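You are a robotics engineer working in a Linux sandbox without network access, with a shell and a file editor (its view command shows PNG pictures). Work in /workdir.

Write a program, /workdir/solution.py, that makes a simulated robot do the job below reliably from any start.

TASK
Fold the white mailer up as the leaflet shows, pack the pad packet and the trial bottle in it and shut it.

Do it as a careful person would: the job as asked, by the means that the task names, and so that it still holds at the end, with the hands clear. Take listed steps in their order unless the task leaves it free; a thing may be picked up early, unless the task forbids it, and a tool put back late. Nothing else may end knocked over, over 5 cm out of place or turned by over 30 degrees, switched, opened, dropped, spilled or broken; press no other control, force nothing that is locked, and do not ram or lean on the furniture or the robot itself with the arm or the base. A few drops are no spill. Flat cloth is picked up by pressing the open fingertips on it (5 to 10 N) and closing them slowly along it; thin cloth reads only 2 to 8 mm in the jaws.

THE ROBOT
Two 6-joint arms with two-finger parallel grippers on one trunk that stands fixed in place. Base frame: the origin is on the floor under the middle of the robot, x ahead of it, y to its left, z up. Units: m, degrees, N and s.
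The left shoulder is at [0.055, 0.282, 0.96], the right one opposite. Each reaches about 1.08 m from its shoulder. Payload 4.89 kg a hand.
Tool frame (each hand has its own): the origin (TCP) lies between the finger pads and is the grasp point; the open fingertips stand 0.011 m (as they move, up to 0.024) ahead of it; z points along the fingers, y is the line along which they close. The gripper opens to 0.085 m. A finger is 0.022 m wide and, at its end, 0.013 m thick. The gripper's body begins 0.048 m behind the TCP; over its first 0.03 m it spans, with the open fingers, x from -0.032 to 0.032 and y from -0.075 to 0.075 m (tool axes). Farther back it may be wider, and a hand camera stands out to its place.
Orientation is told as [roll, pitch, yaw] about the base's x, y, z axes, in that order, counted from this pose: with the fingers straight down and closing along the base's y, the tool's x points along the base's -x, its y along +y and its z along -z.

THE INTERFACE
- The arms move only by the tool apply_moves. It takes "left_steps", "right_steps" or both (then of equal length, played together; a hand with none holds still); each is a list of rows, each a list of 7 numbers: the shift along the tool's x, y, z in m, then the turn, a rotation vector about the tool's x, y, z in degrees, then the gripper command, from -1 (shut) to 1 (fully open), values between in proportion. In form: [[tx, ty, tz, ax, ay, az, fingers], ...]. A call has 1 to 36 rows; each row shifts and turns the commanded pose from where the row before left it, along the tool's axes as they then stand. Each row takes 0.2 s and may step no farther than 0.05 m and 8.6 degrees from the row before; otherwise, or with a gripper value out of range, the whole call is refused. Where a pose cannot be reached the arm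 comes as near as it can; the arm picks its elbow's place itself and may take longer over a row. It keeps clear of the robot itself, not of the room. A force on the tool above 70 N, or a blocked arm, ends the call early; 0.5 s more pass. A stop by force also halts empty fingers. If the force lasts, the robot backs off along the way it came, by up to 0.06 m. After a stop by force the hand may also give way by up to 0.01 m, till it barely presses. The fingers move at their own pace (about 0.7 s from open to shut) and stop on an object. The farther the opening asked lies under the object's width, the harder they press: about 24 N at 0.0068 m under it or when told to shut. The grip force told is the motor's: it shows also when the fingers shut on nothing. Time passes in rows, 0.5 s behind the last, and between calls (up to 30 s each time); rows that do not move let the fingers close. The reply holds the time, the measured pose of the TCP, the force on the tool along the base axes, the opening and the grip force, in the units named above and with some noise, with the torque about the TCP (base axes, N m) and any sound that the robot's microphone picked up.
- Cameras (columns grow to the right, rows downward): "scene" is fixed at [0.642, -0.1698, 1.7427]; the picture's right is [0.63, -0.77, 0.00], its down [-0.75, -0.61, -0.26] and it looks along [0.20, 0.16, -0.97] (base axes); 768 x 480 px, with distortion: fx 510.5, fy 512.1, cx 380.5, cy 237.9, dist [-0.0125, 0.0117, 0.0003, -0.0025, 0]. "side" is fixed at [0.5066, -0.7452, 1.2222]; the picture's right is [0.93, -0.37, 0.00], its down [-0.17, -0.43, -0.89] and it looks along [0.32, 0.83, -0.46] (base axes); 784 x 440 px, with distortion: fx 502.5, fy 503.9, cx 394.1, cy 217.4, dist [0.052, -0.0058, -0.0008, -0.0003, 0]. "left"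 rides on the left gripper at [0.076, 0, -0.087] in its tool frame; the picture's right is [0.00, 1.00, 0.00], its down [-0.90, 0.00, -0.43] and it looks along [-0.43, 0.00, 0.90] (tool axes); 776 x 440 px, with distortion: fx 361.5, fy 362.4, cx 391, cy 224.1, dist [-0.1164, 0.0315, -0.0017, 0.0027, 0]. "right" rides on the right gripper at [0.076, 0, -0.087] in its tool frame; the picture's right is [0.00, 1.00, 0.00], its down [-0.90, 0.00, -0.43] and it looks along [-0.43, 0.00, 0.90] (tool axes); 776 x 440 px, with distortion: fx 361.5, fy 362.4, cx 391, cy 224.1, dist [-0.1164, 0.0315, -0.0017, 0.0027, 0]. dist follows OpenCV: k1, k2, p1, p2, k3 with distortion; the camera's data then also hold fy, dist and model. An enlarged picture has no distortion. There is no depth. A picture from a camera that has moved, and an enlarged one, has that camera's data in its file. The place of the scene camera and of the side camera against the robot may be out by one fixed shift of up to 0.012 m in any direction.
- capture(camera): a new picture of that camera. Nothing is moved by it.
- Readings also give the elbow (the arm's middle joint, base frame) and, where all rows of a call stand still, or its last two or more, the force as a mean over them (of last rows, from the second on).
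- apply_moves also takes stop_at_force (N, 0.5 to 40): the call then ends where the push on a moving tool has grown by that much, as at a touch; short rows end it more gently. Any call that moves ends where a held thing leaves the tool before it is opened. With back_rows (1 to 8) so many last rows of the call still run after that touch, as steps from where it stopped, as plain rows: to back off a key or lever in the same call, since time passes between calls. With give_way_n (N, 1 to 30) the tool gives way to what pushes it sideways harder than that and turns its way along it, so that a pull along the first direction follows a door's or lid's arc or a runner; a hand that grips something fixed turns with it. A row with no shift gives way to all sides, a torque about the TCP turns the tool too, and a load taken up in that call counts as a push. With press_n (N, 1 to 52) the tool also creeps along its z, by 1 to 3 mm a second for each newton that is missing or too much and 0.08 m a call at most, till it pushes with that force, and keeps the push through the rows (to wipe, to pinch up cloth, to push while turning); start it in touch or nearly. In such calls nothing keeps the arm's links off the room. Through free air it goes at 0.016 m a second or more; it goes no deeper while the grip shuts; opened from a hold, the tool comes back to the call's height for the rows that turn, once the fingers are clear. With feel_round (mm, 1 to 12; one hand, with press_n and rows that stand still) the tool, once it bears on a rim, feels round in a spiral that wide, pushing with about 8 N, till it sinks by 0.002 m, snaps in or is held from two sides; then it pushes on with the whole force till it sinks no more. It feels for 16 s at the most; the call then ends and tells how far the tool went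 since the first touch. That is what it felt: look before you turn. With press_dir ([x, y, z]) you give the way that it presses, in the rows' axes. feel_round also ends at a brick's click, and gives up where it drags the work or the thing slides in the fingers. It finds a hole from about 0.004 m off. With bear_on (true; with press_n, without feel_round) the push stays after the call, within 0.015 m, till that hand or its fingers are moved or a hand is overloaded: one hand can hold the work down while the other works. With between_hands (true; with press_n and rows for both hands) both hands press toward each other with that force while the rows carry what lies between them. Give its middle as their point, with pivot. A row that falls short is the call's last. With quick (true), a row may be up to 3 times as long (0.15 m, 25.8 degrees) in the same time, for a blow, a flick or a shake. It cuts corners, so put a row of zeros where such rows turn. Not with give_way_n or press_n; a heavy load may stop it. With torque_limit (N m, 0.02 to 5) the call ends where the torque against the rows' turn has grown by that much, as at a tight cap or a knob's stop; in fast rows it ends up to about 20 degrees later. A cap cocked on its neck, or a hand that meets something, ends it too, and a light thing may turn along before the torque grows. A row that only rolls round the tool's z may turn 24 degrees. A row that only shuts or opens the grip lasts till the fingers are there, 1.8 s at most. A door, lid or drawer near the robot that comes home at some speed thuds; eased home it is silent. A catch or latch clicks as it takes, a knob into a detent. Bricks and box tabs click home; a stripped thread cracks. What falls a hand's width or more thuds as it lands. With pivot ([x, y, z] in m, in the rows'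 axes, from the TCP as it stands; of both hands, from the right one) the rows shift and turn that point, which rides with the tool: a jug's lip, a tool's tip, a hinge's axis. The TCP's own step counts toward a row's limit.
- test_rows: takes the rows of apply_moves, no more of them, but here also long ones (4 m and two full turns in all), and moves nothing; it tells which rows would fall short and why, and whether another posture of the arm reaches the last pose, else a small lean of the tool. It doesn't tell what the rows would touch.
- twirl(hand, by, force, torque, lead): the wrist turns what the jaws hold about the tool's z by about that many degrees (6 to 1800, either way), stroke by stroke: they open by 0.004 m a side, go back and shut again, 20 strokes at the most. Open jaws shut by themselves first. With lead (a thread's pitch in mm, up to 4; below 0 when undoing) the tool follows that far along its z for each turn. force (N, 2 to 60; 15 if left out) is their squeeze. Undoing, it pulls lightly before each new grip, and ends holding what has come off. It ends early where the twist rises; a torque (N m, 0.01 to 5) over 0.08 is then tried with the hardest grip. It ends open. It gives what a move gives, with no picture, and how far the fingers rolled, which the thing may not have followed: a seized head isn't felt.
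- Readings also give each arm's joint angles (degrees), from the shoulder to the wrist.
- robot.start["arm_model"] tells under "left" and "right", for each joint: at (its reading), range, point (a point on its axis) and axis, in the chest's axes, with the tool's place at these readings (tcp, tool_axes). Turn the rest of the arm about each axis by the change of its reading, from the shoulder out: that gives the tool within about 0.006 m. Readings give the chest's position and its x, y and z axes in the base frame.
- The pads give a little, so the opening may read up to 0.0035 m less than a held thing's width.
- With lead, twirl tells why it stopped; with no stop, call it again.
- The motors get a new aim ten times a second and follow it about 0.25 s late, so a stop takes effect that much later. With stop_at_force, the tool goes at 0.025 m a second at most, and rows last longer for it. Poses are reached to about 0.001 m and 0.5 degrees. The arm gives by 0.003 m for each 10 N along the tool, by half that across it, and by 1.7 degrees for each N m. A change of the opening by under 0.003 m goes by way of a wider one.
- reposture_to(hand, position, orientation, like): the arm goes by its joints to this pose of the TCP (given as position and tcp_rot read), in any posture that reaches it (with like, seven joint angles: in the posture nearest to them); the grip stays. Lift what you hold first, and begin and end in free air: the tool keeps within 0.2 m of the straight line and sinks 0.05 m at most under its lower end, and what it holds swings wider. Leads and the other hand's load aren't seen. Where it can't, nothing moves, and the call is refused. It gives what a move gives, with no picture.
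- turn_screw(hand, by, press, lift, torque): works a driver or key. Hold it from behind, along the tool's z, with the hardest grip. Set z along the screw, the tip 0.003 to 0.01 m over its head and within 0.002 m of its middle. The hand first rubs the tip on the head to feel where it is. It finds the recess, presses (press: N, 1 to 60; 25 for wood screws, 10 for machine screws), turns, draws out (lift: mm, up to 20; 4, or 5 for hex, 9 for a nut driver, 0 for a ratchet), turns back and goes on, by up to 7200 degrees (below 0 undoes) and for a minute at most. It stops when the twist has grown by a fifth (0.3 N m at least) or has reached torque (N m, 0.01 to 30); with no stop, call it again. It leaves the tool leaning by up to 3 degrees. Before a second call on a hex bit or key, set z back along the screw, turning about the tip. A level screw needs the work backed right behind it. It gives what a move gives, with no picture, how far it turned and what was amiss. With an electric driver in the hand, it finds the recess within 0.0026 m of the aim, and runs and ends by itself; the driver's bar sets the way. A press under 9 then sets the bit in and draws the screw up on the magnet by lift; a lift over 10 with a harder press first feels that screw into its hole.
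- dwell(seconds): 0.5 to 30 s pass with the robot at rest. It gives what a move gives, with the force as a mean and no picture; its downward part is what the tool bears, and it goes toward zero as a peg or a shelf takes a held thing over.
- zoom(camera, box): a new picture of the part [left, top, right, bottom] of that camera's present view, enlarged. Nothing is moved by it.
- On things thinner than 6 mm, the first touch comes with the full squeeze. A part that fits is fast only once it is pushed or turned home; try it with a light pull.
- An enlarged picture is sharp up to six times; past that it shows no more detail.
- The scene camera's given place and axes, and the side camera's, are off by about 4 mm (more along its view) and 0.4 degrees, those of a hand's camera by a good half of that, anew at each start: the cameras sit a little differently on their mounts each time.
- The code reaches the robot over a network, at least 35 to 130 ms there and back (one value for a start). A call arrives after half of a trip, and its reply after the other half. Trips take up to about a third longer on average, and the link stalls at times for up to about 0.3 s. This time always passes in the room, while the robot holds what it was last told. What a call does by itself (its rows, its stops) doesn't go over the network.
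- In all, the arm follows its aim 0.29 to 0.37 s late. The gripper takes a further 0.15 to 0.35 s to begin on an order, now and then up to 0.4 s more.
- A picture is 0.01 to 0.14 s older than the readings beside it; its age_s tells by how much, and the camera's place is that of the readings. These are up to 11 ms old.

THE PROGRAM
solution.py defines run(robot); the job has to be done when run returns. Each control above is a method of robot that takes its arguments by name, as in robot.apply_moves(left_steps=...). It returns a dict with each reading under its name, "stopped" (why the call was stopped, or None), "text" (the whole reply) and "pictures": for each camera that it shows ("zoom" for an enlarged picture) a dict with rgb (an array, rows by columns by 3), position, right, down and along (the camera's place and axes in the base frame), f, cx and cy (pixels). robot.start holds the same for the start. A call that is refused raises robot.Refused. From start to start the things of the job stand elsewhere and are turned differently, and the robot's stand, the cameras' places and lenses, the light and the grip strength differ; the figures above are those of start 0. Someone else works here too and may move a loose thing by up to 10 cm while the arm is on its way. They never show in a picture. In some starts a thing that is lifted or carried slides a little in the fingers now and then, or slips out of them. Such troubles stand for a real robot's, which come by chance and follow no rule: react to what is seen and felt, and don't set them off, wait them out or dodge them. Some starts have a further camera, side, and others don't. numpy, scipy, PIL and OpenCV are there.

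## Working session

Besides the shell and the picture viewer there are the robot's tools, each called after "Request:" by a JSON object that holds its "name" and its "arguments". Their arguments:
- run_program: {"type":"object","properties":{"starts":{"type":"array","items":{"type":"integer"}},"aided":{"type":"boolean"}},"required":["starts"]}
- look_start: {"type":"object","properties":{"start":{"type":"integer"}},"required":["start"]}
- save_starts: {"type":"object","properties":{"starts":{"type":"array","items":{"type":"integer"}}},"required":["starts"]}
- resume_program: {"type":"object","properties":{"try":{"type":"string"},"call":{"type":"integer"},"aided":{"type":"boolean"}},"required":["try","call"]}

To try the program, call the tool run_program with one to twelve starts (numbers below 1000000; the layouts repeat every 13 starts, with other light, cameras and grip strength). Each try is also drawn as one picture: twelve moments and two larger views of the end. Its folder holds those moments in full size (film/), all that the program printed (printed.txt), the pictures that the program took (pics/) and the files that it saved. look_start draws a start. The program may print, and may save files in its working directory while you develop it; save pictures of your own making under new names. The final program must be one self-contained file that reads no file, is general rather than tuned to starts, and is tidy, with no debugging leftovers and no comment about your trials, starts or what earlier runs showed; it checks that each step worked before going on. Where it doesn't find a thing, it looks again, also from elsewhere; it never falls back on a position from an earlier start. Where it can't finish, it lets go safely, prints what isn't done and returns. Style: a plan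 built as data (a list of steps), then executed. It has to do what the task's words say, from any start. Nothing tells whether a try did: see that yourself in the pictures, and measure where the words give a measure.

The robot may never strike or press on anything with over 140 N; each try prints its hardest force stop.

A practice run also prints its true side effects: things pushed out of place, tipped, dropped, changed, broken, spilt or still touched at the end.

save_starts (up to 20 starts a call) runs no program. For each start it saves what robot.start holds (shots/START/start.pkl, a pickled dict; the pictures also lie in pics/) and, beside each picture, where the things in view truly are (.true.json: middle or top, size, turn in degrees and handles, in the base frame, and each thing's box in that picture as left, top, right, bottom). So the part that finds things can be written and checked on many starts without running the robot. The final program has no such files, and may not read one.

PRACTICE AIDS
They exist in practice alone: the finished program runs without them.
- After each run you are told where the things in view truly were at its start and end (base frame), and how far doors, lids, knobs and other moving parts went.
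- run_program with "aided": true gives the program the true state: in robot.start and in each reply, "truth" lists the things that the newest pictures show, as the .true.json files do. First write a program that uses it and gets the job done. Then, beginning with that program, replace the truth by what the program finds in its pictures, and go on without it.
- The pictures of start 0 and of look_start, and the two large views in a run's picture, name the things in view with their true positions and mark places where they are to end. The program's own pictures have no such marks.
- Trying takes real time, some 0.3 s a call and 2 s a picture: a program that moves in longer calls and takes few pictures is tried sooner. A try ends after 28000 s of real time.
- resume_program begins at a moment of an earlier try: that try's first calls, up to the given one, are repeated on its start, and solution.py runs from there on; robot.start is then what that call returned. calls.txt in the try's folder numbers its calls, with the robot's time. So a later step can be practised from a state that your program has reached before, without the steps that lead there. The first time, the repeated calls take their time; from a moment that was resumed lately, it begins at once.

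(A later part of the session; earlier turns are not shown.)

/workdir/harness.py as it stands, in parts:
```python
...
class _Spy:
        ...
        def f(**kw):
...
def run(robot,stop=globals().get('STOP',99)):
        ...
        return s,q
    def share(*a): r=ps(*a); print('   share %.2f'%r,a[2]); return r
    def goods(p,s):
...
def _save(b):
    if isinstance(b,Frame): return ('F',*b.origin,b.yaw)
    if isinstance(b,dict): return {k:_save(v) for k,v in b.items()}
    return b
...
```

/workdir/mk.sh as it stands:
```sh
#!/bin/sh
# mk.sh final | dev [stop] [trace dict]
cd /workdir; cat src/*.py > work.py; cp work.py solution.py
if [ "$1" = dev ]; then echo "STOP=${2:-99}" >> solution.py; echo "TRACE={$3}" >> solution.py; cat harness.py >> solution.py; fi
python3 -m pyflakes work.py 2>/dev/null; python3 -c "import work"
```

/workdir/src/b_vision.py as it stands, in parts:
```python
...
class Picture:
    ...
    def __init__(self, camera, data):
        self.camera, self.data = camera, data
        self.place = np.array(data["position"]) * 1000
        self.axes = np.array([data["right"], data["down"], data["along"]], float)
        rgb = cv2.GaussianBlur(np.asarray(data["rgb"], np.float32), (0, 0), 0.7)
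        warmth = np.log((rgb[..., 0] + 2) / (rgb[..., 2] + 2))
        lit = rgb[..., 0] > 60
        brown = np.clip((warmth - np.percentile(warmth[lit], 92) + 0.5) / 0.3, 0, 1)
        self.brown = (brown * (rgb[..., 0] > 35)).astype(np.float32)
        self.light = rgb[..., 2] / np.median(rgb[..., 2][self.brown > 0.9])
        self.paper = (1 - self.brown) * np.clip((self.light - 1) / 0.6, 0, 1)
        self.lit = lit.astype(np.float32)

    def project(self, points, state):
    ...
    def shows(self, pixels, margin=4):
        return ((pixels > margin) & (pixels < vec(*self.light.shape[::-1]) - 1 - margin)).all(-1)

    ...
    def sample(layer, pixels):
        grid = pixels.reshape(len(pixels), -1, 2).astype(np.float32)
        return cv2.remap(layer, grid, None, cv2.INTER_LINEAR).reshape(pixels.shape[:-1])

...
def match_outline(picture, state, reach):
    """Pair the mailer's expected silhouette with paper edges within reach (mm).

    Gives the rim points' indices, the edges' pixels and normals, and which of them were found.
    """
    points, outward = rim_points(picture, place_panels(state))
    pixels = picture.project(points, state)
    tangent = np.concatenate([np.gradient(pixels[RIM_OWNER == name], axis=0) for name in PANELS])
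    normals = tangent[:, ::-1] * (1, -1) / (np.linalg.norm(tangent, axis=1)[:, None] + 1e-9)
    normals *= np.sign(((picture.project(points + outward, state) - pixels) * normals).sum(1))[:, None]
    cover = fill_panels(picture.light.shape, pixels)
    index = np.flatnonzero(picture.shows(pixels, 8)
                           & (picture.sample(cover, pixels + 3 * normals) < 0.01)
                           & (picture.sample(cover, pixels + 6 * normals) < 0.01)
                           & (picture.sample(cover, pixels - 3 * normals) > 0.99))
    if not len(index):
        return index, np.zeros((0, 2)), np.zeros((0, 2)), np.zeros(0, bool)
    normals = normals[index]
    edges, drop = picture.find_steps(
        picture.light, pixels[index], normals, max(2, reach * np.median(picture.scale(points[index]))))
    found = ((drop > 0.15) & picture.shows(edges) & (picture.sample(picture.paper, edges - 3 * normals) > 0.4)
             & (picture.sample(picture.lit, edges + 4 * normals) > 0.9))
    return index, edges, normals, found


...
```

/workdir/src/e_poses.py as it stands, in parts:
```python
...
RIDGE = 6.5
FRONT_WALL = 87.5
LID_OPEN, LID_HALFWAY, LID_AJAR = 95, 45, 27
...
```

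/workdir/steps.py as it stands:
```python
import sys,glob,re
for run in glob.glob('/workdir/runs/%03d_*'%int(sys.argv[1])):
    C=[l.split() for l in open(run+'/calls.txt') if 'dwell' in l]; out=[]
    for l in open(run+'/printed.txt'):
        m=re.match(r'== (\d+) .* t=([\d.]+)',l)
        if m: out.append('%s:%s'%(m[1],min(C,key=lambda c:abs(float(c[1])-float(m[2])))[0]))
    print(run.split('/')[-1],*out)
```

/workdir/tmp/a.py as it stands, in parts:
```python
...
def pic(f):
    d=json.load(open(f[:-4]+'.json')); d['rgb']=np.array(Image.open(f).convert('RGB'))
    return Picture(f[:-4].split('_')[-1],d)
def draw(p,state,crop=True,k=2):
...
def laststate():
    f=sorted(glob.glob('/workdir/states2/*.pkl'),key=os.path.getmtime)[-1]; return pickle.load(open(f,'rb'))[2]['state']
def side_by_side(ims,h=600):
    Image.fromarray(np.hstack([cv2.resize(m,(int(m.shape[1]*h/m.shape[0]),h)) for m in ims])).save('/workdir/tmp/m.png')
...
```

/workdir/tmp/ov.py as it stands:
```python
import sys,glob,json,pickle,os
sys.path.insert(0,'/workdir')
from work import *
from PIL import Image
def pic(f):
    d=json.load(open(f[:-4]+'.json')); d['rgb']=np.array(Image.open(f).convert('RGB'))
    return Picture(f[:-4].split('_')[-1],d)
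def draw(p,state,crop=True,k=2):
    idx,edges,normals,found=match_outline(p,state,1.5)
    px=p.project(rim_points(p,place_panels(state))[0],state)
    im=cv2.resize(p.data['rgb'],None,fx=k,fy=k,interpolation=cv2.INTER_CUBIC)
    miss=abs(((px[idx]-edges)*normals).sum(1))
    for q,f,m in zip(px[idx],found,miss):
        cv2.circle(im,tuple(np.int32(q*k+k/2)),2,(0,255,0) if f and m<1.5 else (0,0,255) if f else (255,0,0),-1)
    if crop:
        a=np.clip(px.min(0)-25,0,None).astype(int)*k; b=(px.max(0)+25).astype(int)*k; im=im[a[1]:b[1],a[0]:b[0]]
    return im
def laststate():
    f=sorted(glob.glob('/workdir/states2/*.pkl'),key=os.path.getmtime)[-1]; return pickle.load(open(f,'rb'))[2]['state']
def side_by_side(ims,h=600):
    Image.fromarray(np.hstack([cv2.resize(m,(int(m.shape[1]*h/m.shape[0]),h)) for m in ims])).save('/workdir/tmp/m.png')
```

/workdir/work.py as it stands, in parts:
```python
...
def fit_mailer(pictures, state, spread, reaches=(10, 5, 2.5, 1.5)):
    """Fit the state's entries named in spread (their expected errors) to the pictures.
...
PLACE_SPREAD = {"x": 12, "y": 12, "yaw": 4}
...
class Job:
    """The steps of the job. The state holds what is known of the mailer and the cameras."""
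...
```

```bash
cd /workdir && sed -i 's/^FRONT_WALL = 87.5/FRONT_WALL = 90/' src/e_poses.py && ./mk.sh dev && cat tmp/ov.py > tmp/a.py; cat >> tmp/a.py <<'E'
s0=laststate(); s0.update(dict.fromkeys([f'right {n}' for n in ("outer wall", "wall top", "inner wall", "front ear", "back ear")],90))
fs=sorted(glob.glob('/workdir/runs/051_start0/pics/*.png'))[-9:]; print(fs)
P=[pic(f) for f in fs[1:3]]
s,q=fit_mailer(P,s0,{**PLACE_SPREAD,'back wall':8}); print(q,[round(s[k],1) for k in ('x','y','yaw','back wall')])
side_by_side([draw(p,s) for p in P])
E
python3 tmp/a.py; grep fit runs/051_start0/printed.txt | cut -c1-170
```

```text
['/workdir/runs/051_start0/pics/272_right.png', '/workdir/runs/051_start0/pics/273_scene.png', '/workdir/runs/051_start0/pics/274_right.png', '/workdir/runs/051_start0/pics/276_right.png', '/workdir/runs/051_start0/pics/277_scene.png', '/workdir/runs/051_start0/pics/278_right.png', '/workdir/runs/051_start0/pics/279_scene.png', '/workdir/runs/051_start0/pics/280_left.png', '/workdir/runs/051_start0/pics/281_right.png']
0.3014705882352941 [np.float64(606.7), np.float64(-8.1), np.float64(-89.8), np.float64(86.7)]
   fit #133 q=0.70 [604.4 -12.1 740.1 -89.5] {'back wall': 76} err [0.1 0.4 0.5] tilt 1 | Bw=77 Fw=87 LBe=83 LFe=77
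   fit #158 q=0.46 [605.4 -11.1 740.1 -89.4] {'back wall': 86} err [ 0.1  0.4 -0.4] tilt 2 | Bw=87 Fw=86 LBe=83 LFe=89 Liw=91 Low=90 Lwt=88
   fit #158 q=0.13 [509.2 527.  740.1 -63.8] {'back wall': 78} err [-525.   151.5   25.2] tilt 2 | Bw=87 Fw=86 LBe=83 LFe=89 Liw=91 Low=90 Lwt=88
   fit #158 q=0.11 [ 525.8    6.6  740.1 -106.2] {'back wall': 78} err [  5.1 -81.  -17.2] tilt 2 | Bw=87 Fw=86 LBe=83 LFe=89 Liw=91 Low=90 Lwt=88
   fit #168 q=0.37 [605.2  -9.5 740.1 -89.5] {'back wall': 87} err [-0.5  0.2 -0.5] tilt 1 | Bw=87 Fw=86 LBe=90 LFe=89 Liw=91 Low=90 Lwt=88
   fit #168 q=0.37 [605.2  -9.5 740.1 -89.5] {'back wall': 87} err [-0.5  0.2 -0.5] tilt 1 | Bw=87 Fw=86 LBe=90 LFe=89 Liw=91 Low=90 Lwt=88
   fit #168 q=0.37 [605.2  -9.5 740.1 -89.5] {'back wall': 87} err [-0.5  0.2 -0.5] tilt 1 | Bw=87 Fw=86 LBe=90 LFe=89 Liw=91 Low=90 Lwt=88
   fit #176 q=0.39 [604.7  -9.7 740.1 -89.6] {'back wall': 86} err [-0.3 -0.3  0.4] tilt 1 | Bw=87 Fw=86 LBe=89 LFe=89 Liw=91 Low=90 Lwt=88 RBe=83
   fit #176 q=0.09 [ 608.   -12.5  740.1 -148.9] {'back wall': 78} err [ -1.3   3.7 -58.9] tilt 1 | Bw=87 Fw=86 LBe=89 LFe=89 Liw=91 Low=90 Lwt=88 RBe=83
   fit #176 q=0.39 [604.7  -9.7 740.1 -89.6] {'back wall': 86} err [-0.3 -0.3  0.4] tilt 1 | Bw=87 Fw=86 LBe=89 LFe=89 Liw=91 Low=90 Lwt=88 RBe=83
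   fit #183 q=0.39 [604.9  -9.7 740.1 -89.6] {'back wall': 86} err [-0.3 -0.1  0.4] tilt 1 | Bw=87 Fw=86 LBe=89 LFe=89 Liw=91 Low=90 Lwt=88 RBe=83 RFe=84
   fit #183 q=0.39 [604.9  -9.7 740.1 -89.5] {'back wall': 86} err [-0.3 -0.1  0.5] tilt 1 | Bw=87 Fw=86 LBe=89 LFe=89 Liw=91 Low=90 Lwt=88 RBe=83 RFe=84
   fit #183 q=0.39 [604.9  -9.7 740.1 -89.6] {'back wall': 86} err [-0.3 -0.1  0.4] tilt 1 | Bw=87 Fw=86 LBe=89 LFe=89 Liw=91 Low=90 Lwt=88 RBe=83 RFe=84
   fit #188 q=0.38 [604.7  -9.8 740.1 -89.5] {'back wall': 86} err [-0.2 -0.3  0.5] tilt 1 | Bw=87 Fw=86 LBe=89 LFe=89 Liw=91 Low=90 Lwt=88 RBe=83 RFe=84
   fit #188 q=0.38 [604.7  -9.8 740.1 -89.5] {'back wall': 86} err [-0.2 -0.3  0.5] tilt 1 | Bw=87 Fw=86 LBe=89 LFe=89 Liw=91 Low=90 Lwt=88 RBe=83 RFe=84
   fit #188 q=0.38 [604.7  -9.8 740.1 -89.5] {'back wall': 86} err [-0.2 -0.3  0.5] tilt 1 | Bw=87 Fw=86 LBe=89 LFe=89 Liw=91 Low=90 Lwt=88 RBe=83 RFe=84
   fit #238 q=0.30 [606.8  -8.1 740.1 -89.8] {'back wall': 87} err [-1.9  0.8  0.2] tilt 2 | Bw=87 Fw=85 LBe=90 LFe=89 Liw=91 Low=90 Lwt=88 RFe=89 Riw=92 Rwt=88
   fit #238 q=0.31 [606.8  -8.1 740.1 -89.8] {'back wall': 87} err [-1.9  0.8  0.2] tilt 2 | Bw=87 Fw=85 LBe=90 LFe=89 Liw=91 Low=90 Lwt=88 RFe=89 Riw=92 Rwt=88
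   fit #238 q=0.30 [606.8  -8.1 740.1 -89.8] {'back wall': 87} err [-1.9  0.8  0.2] tilt 2 | Bw=87 Fw=85 LBe=90 LFe=89 Liw=91 Low=90 Lwt=88 RFe=89 Riw=92 Rwt=88
   fit #242 q=0.28 [606.8  -7.9 740.1 -89.8] {'back wall': 87} err [-2.1  0.8  0.2] tilt 2 | Bw=87 Fw=85 LBe=90 LFe=89 Liw=91 Low=90 Lwt=88 RFe=89 Riw=92 Rwt=88
   fit #242 q=0.28 [606.8  -7.9 740.1 -89.8] {'back wall': 87} err [-2.1  0.8  0.2] tilt 2 | Bw=87 Fw=85 LBe=90 LFe=89 Liw=91 Low=90 Lwt=88 RFe=89 Riw=92 Rwt=88
   fit #242 q=0.28 [606.8  -7.9 740.1 -89.8] {'back wall': 87} err [-2.1  0.8  0.2] tilt 2 | Bw=87 Fw=85 LBe=90 LFe=89 Liw=91 Low=90 Lwt=88 RFe=89 Riw=92 Rwt=88
```

View /workdir/tmp/m.png

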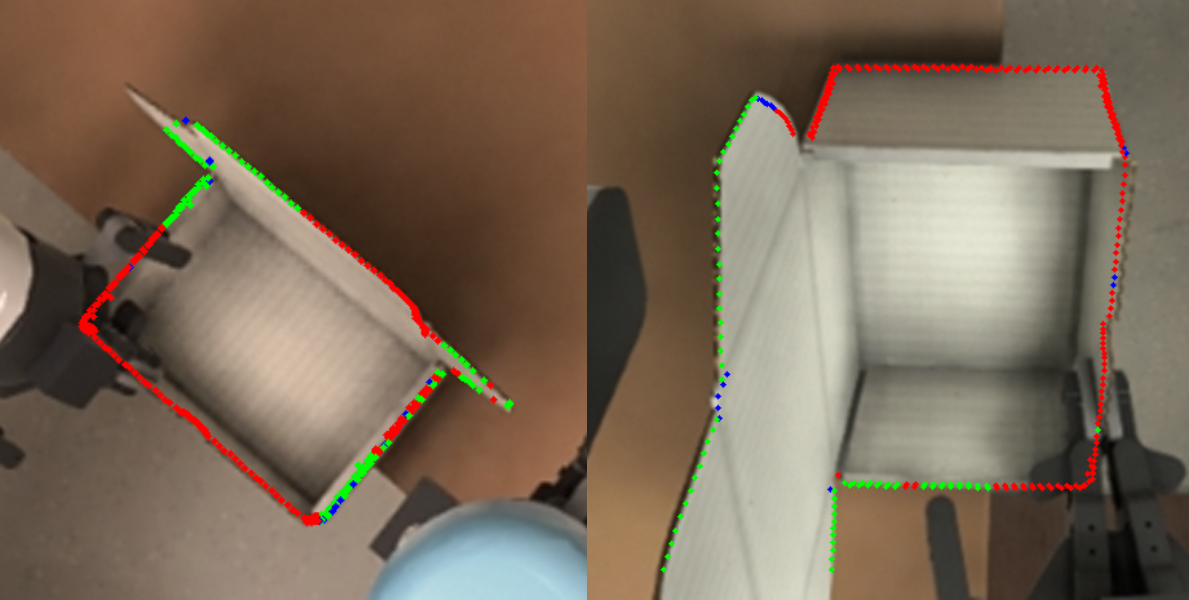

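```bash
cd /workdir && mkdir -p fits && python3 - <<'E'
p='/workdir/src/b_vision.py'
s=open(p).read()
s=s.replace("""        self.lit = lit.astype(np.float32)
""","""        self.backdrop = np.maximum(lit, brown * (rgb[..., 0] > 15)).astype(np.float32)
""")
s=s.replace("""    found = ((drop > 0.15) & picture.shows(edges) & (picture.sample(picture.paper, edges - 3 * normals) > 0.4)
             & (picture.sample(picture.lit, edges + 4 * normals) > 0.9))
""","""    inside, outside = edges - 3 * normals, edges + 4 * normals
    found = ((drop > 0.15) & picture.shows(edges) & (picture.sample(picture.backdrop, outside) > 0.8)
             & (picture.sample(picture.brown, inside) < 0.6) & (picture.sample(picture.light, inside) > 0.8))
""")
open(p,'w').write(s)
s=open('/workdir/harness.py').read()
s=s.replace("    def share(*a):","""    loc=Job.locate
    def locate(self,pics,spread,yaws):
        _pk.dump(([(p.camera,p.data) for p in pics],self.state,spread,yaws,dict(spy.T),self.bench and _save(self.bench)),open('/workdir/fits/%f.pkl'%_time.time(),'wb'))
        return loc(self,pics,spread,yaws)
    Job.locate=locate
    def share(*a):""")
open('/workdir/harness.py','w').write(s)
E
./mk.sh dev; python3 tmp/a.py; df -h /workdir | tail -1
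```

```text
['/workdir/runs/051_start0/pics/272_right.png', '/workdir/runs/051_start0/pics/273_scene.png', '/workdir/runs/051_start0/pics/274_right.png', '/workdir/runs/051_start0/pics/276_right.png', '/workdir/runs/051_start0/pics/277_scene.png', '/workdir/runs/051_start0/pics/278_right.png', '/workdir/runs/051_start0/pics/279_scene.png', '/workdir/runs/051_start0/pics/280_left.png', '/workdir/runs/051_start0/pics/281_right.png']
0.5334323922734027 [np.float64(606.6), np.float64(-8.6), np.float64(-89.8), np.float64(86.7)]
/dev/vda        252G  2.2G   79G   3% /
```

View /workdir/tmp/m.png

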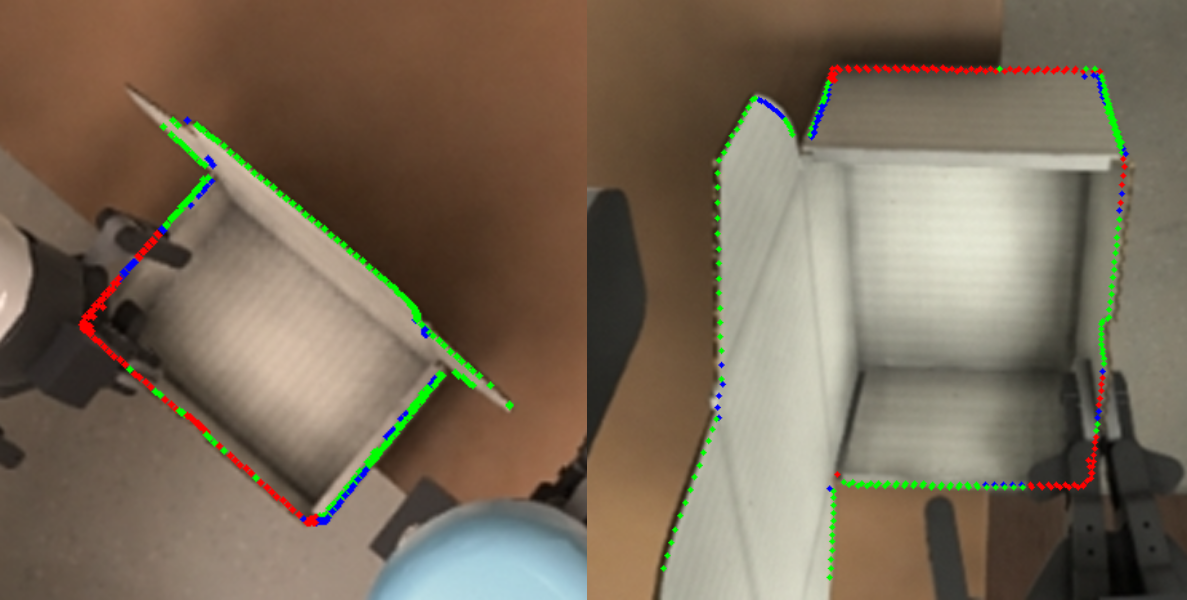

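```bash
cd /workdir && python3 steps.py 51
```

```text
051_start0 9:128 10:157 11:167 12:175 13:182
```

Request:
{"name": "resume_program", "arguments": {"try": "051_start0", "call": 182, "aided": true}}

```text
start 0: the simulator could not run this start; take another
```

Request:
{"name": "resume_program", "arguments": {"try": "051_start0", "call": 182, "aided": true}}

```text
start 0: the program ran to its end; ended at 475 s after 86 calls; force stops 0; side effects: mailer left side is still touched; mailer left inner is still touched; ml pads is still touched; picture: runs/053_start0/film.png
truly, at the start (base frame, m): white mailer middle [0.729, -0.036, 0.741], turned -55.0 degrees; pad packet middle [0.857, 0.331, 0.749], turned 96.0 degrees; white mailer inside top [0.732, -0.034, 0.742], turned -55.0 degrees; trial bottle middle [0.777, -0.314, 0.75], turned 146.0 degrees; white mailer left inner wall middle [0.623, 0.117, 0.741], turned to -0.0 degrees (shut 90.0, open 0.0); white mailer left wall top middle [0.642, 0.089, 0.741], turned to -0.0 degrees (shut 90.0, open 0.0); white mailer right front ear middle [0.721, -0.172, 0.741], turned to -0.0 degrees (shut 90.0, open 0.0); white mailer left outer wall middle [0.662, 0.061, 0.741], turned to -0.0 degrees (shut 90.0, open 0.0); white mailer left back ear middle [0.737, 0.1, 0.741], turned to 0.0 degrees (shut 90.0, open 0.0); white mailer front wall middle [0.659, -0.085, 0.741], turned to 0.0 degrees (shut 90.0, open 0.0); white mailer left lid wing middle [0.811, 0.145, 0.741], turned to 0.0 degrees (shut 90.0, open 0.0); white mailer left front ear middle [0.599, 0.004, 0.741], turned to -0.0 degrees (shut 90.0, open 0.0); white mailer right outer wall middle [0.796, -0.133, 0.741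], turned to -0.0 degrees (shut 90.0, open 0.0); white mailer right wall top middle [0.816, -0.161, 0.741], turned to 0.0 degrees (shut 90.0, open 0.0); white mailer right inner wall middle [0.835, -0.189, 0.741], turned to 0.0 degrees (shut 90.0, open 0.0); white mailer back wall middle [0.799, 0.013, 0.741], turned to -0.0 degrees (shut 90.0, open 0.0)
truly, at the end (base frame, m): white mailer middle [0.666, -0.079, 0.741], turned -101.0 degrees; pad packet middle [0.681, 0.028, 0.771], turned 169.0 degrees; white mailer inside top [0.67, -0.08, 0.742], turned -101.0 degrees; trial bottle middle [0.662, -0.118, 0.752], turned 167.0 degrees; white mailer left wall top middle [0.682, 0.003, 0.805], turned to 96.8 degrees (shut 90.0, open 0.0); white mailer left front ear middle [0.651, 0.009, 0.773], turned to 89.5 degrees (shut 90.0, open 0.0); white mailer left outer wall middle [0.682, 0.006, 0.773], turned to 89.9 degrees (shut 90.0, open 0.0); white mailer left inner wall middle [0.681, 0.001, 0.773], turned to 83.6 degrees (shut 90.0, open 0.0); white mailer left back ear middle [0.712, -0.002, 0.772], turned to 89.5 degrees (shut 90.0, open 0.0); white mailer left lid wing middle [0.74, 0.011, 0.858], turned to 1.1 degrees (shut 90.0, open 0.0); white mailer front wall middle [0.612, -0.069, 0.773], turned to 87.1 degrees (shut 90.0, open 0.0); white mailer back wall middle [0.72, -0.089, 0.773], turned to 88.4 degrees (shut 90.0, open 0.0); white mailer lid middle [0.722, -0.089, 0.857], turned to 0.5 degrees (shut 90.0, open 0.0); white mailer right lid wing middle [0.702, -0.189, 0.858], turned to 3.0 degrees (shut 90.0, open 0.0); white mailer right wall top middle [0.651, -0.161, 0.805], turned to 88.4 degrees (shut 90.0, open 0.0); white mailer right inner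 wall middle [0.651, -0.159, 0.774], turned to 91.7 degrees (shut 90.0, open 0.0)
truly, parts that move: white mailer left inner wall turns from 90 (shut) to 0 (open) degrees: -0 at the start, -0 to 108 on the way, 83.6 at the end; white mailer left wall top turns from 90 (shut) to 0 (open) degrees: -0 at the start, -0 to 97.1 on the way, 96.8 at the end; white mailer right front ear turns from 90 (shut) to 0 (open) degrees: -0 at the start, -0 to 161.7 on the way, 89.5 at the end; white mailer left outer wall turns from 90 (shut) to 0 (open) degrees: -0 at the start, -0 to 90.4 on the way, 89.9 at the end; white mailer left back ear turns from 90 (shut) to 0 (open) degrees: 0 at the start, 0 to 162.1 on the way, 89.5 at the end; white mailer front wall turns from 90 (shut) to 0 (open) degrees: 0 at the start, -70.4 to 88.2 on the way, 87.1 at the end; white mailer left lid wing turns from 90 (shut) to 0 (open) degrees: 0 at the start, 0 to 10 on the way, 1.1 at the end; white mailer left front ear turns from 90 (shut) to 0 (open) degrees: -0 at the start, -0 to 150.3 on the way, 89.5 at the end
iw=92 Rwt=88
   share 0.13 {'right outer wall': 50, 'right wall top': 30, 'right inner wall': 40}
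== 14 slide the box onto the table  call 214 t=389.7 real=170 drift [-1.6  1.1  3.5] [0.9 0.2 0.2] w 2.0 85.2
== 15 let go of the box  call 216 t=394.1 real=183 drift [0.6 0.5 3.4] [1.  0.1 0.3] w 2.0 85.2
== 16 pack the pad packet  call 220 t=400.9 real=190 drift [-3.9  2.8 -4. ] [0.8 0.2 0.2] w 29.9 85.2
   fit #224 q=0.59 [682.  -12.5 740.1 -90.4] {'back wall': 90} err [-0.5  1.  -0.4] tilt 0 | Bw=88 Fw=87 LBe=90 LFe=89 Liw=90 Low=90 Lwt=89 RBe=90 RFe=90 Riw=92 Rlidwg=3 Row=90 Rwt=88
   saw scene trial bottle [ 775.7 -379.8] [-0.7  0.8] 0.0
   saw scene pad packet [854.7 377.8] [-0.7  2.2] 0.0
   saw scene trial bottle [ 775.7 -379.8] [-0.7  0.8] 0.0
   saw left pad packet [854.2 378.9] [-0.2  1.1] 0.0
   force 237 [-1.8  1.8 22.3] [ 0.2  0.1 -0.5]
   stop 238 stopped in row 3 (left hand): the force on the tool changed by as much as was asked; the commanded pose now li
== 17 pack the trial bottle  call 242 t=430.1 real=241 drift [ 1.9 -1.4 -2.2] [-1.3 -0.2  0.7] w 0.1 85.2
   fit #246 q=0.17 [681.2 -14.2 740.1 -95.9] {'back wall': 90} err [-53.5   4.7   5.1] tilt 0 | Bw=88 Fw=87 LBe=90 LFe=90 Liw=90 Low=90 Lwt=97 RBe=90 RFe=90 Riw=92 Rlidwg=3 Row=90 Rwt=88
   fit #246 q=0.29 [ 676.2  -43.4  740.1 -100.7] {'back wall': 89} err [-24.2   0.7   0.3] tilt 0 | Bw=88 Fw=87 LBe=90 LFe=90 Liw=90 Low=90 Lwt=97 RBe=90 RFe=90 Riw=92 Rlidwg=3 Row=90 Rwt=88
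   fit #246 q=0.61 [ 671.8  -67.1  740.1 -101.1] {'back wall': 89} err [-0.1  0.8 -0.1] tilt 0 | Bw=88 Fw=87 LBe=90 LFe=90 Liw=90 Low=90 Lwt=97 RBe=90 RFe=90 Riw=92 Rlidwg=3 Row=90 Rwt=88
   saw scene trial bottle [ 775.7 -379.8] [-0.7  0.8] 0.0
   saw right trial bottle [ 775. -379.] [ 0. -0.] 0.0
   stop 256 stopped in row 4 (right hand): the force on the tool changed by as much as was asked; the commanded pose now l
== 18 take hold of the lid  call 260 t=459.2 real=279 drift [0.2 0.3 0.6] [-1.6  1.  -0.6] w 85.1 0.0
   fit #264 q=0.64 [ 672.2  -68.2  740.1 -101.4] {'back wall': 89} err [ 1.1  0.5 -0.4] tilt 0 | Bw=88 Fw=87 LBe=90 LFe=90 Liw=83 Low=90 Lwt=97 RBe=90 RFe=90 Riw=92 Rlidwg=3 Row=90 Rwt=88
   force 266 [ 3.7 -5.4 14.7] [ 0.8 -0.4 -0.4]
FAILED Trouble('the left side wall is not grasped') [('take_lid', 'require(4 < arms.grip("left", 2) < 10, "the left side wall is not gras'), ('require', 'raise Trouble(complaint)')]
Bw=88 Fw=87 LBe=90 LFe=90 Liw=84 Low=90 Lwt=97 RBe=90 RFe=90 Riw=92 Rlidwg=3 Row=90 Rwt=88
```

```bash
cd /workdir && cut -c1-200 runs/053_start0/printed.txt | head -24; ls runs/053_start0/film; tail -62 runs/053_start0/calls.txt | head -40 | tr '\n' ';'
```

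```text
resume at fold and lock the right side wall 0.0032364246390800652
== 13 fold and lock the right side wall  call 185 t=331.6 real=2 drift [-1.7 -0.1  3.4] [ 0.4 -0.7  0.4] w 2.0 85.3
   fit #188 q=0.57 [605.  -11.1 740.1 -90.4] {'back wall': 88} err [-0.9  0.  -0.4] tilt 1 | Bw=87 Fw=88 LBe=89 LFe=90 Liw=90 Low=90 Lwt=89 RBe=84 RFe=84
   stop 202 stopped in row 3 (right hand): the held thing left the tool; the commanded pose is now the measured one
   heard 206 click, click
   fit #213 q=0.50 [607.4  -9.5 740.1 -90. ] {'back wall': 90} err [-1.5  1.4  0. ] tilt 0 | Bw=88 Fw=87 LBe=90 LFe=89 Liw=90 Low=90 Lwt=89 RBe=84 RFe=90 Riw=92 Rwt=88
   fit #213 q=0.58 [612.1  -9.4 740.1 -90.4] {'back wall': 91} err [-1.7  6.1 -0.4] tilt 0 | Bw=88 Fw=87 LBe=90 LFe=89 Liw=90 Low=90 Lwt=89 RBe=84 RFe=90 Riw=92 Rwt=88
   share 0.13 {'right outer wall': 50, 'right wall top': 30, 'right inner wall': 40}
== 14 slide the box onto the table  call 214 t=389.7 real=170 drift [-1.6  1.1  3.5] [0.9 0.2 0.2] w 2.0 85.2
== 15 let go of the box  call 216 t=394.1 real=183 drift [0.6 0.5 3.4] [1.  0.1 0.3] w 2.0 85.2
== 16 pack the pad packet  call 220 t=400.9 real=190 drift [-3.9  2.8 -4. ] [0.8 0.2 0.2] w 29.9 85.2
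   fit #224 q=0.59 [682.  -12.5 740.1 -90.4] {'back wall': 90} err [-0.5  1.  -0.4] tilt 0 | Bw=88 Fw=87 LBe=90 LFe=89 Liw=90 Low=90 Lwt=89 RBe=90 RFe=90 Riw=92 Rlidwg=3 Row=90 Rwt=88
   saw scene trial bottle [ 775.7 -379.8] [-0.7  0.8] 0.0
   saw scene pad packet [854.7 377.8] [-0.7  2.2] 0.0
   saw scene trial bottle [ 775.7 -379.8] [-0.7  0.8] 0.0
   saw left pad packet [854.2 378.9] [-0.2  1.1] 0.0
   force 237 [-1.8  1.8 22.3] [ 0.2  0.1 -0.5]
   stop 238 stopped in row 3 (left hand): the force on the tool changed by as much as was asked; the commanded pose now li
== 17 pack the trial bottle  call 242 t=430.1 real=241 drift [ 1.9 -1.4 -2.2] [-1.3 -0.2  0.7] w 0.1 85.2
   fit #246 q=0.17 [681.2 -14.2 740.1 -95.9] {'back wall': 90} err [-53.5   4.7   5.1] tilt 0 | Bw=88 Fw=87 LBe=90 LFe=90 Liw=90 Low=90 Lwt=97 RBe=90 RFe=90 Riw=92 Rlidwg=3 Row=90 Rwt=88
   fit #246 q=0.29 [ 676.2  -43.4  740.1 -100.7] {'back wall': 89} err [-24.2   0.7   0.3] tilt 0 | Bw=88 Fw=87 LBe=90 LFe=90 Liw=90 Low=90 Lwt=97 RBe=90 RFe=90 Riw=92 Rlidwg=3 Row=90 Rwt=88
   fit #246 q=0.61 [ 671.8  -67.1  740.1 -101.1] {'back wall': 89} err [-0.1  0.8 -0.1] tilt 0 | Bw=88 Fw=87 LBe=90 LFe=90 Liw=90 Low=90 Lwt=97 RBe=90 RFe=90 Riw=92 Rlidwg=3 Row=90 Rwt=88
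   saw scene trial bottle [ 775.7 -379.8] [-0.7  0.8] 0.0
   saw right trial bottle [ 775. -379.] [ 0. -0.] 0.0
00_0s.png
01_29s.png
02_51s.png
03_83s.png
04_107s.png
05_171s.png
06_215s.png
07_268s.png
08_333s.png
09_403s.png
10_436s.png
11_475s.png
207 381.4 s apply_moves;208 383.9 s apply_moves;209 387.1 s apply_moves;210 387.2 s capture;211 387.4 s capture;212 389.7 s dwell;213 393.0 s apply_moves;214 394.1 s dwell;215 396.5 s apply_moves;216 398.0 s apply_moves;217 399.8 s apply_moves;218 400.9 s dwell;219 402.2 s apply_moves;220 402.3 s capture;221 402.5 s capture;222 402.6 s capture;223 403.1 s capture;224 406.9 s apply_moves;225 407.0 s capture;226 407.1 s capture;227 407.3 s capture;228 411.0 s apply_moves;229 411.1 s capture;230 412.2 s apply_moves;231 413.9 s apply_moves;232 415.9 s apply_moves;233 417.0 s apply_moves;234 421.2 s apply_moves;235 422.7 s apply_moves;236 424.0 s apply_moves;237 425.9 s apply_moves;238 427.2 s apply_moves;239 429.0 s apply_moves;240 430.1 s dwell;241 433.4 s apply_moves;242 433.5 s capture;243 433.7 s capture;244 433.8 s capture;245 436.1 s capture;246 440.5 s apply_moves;
```

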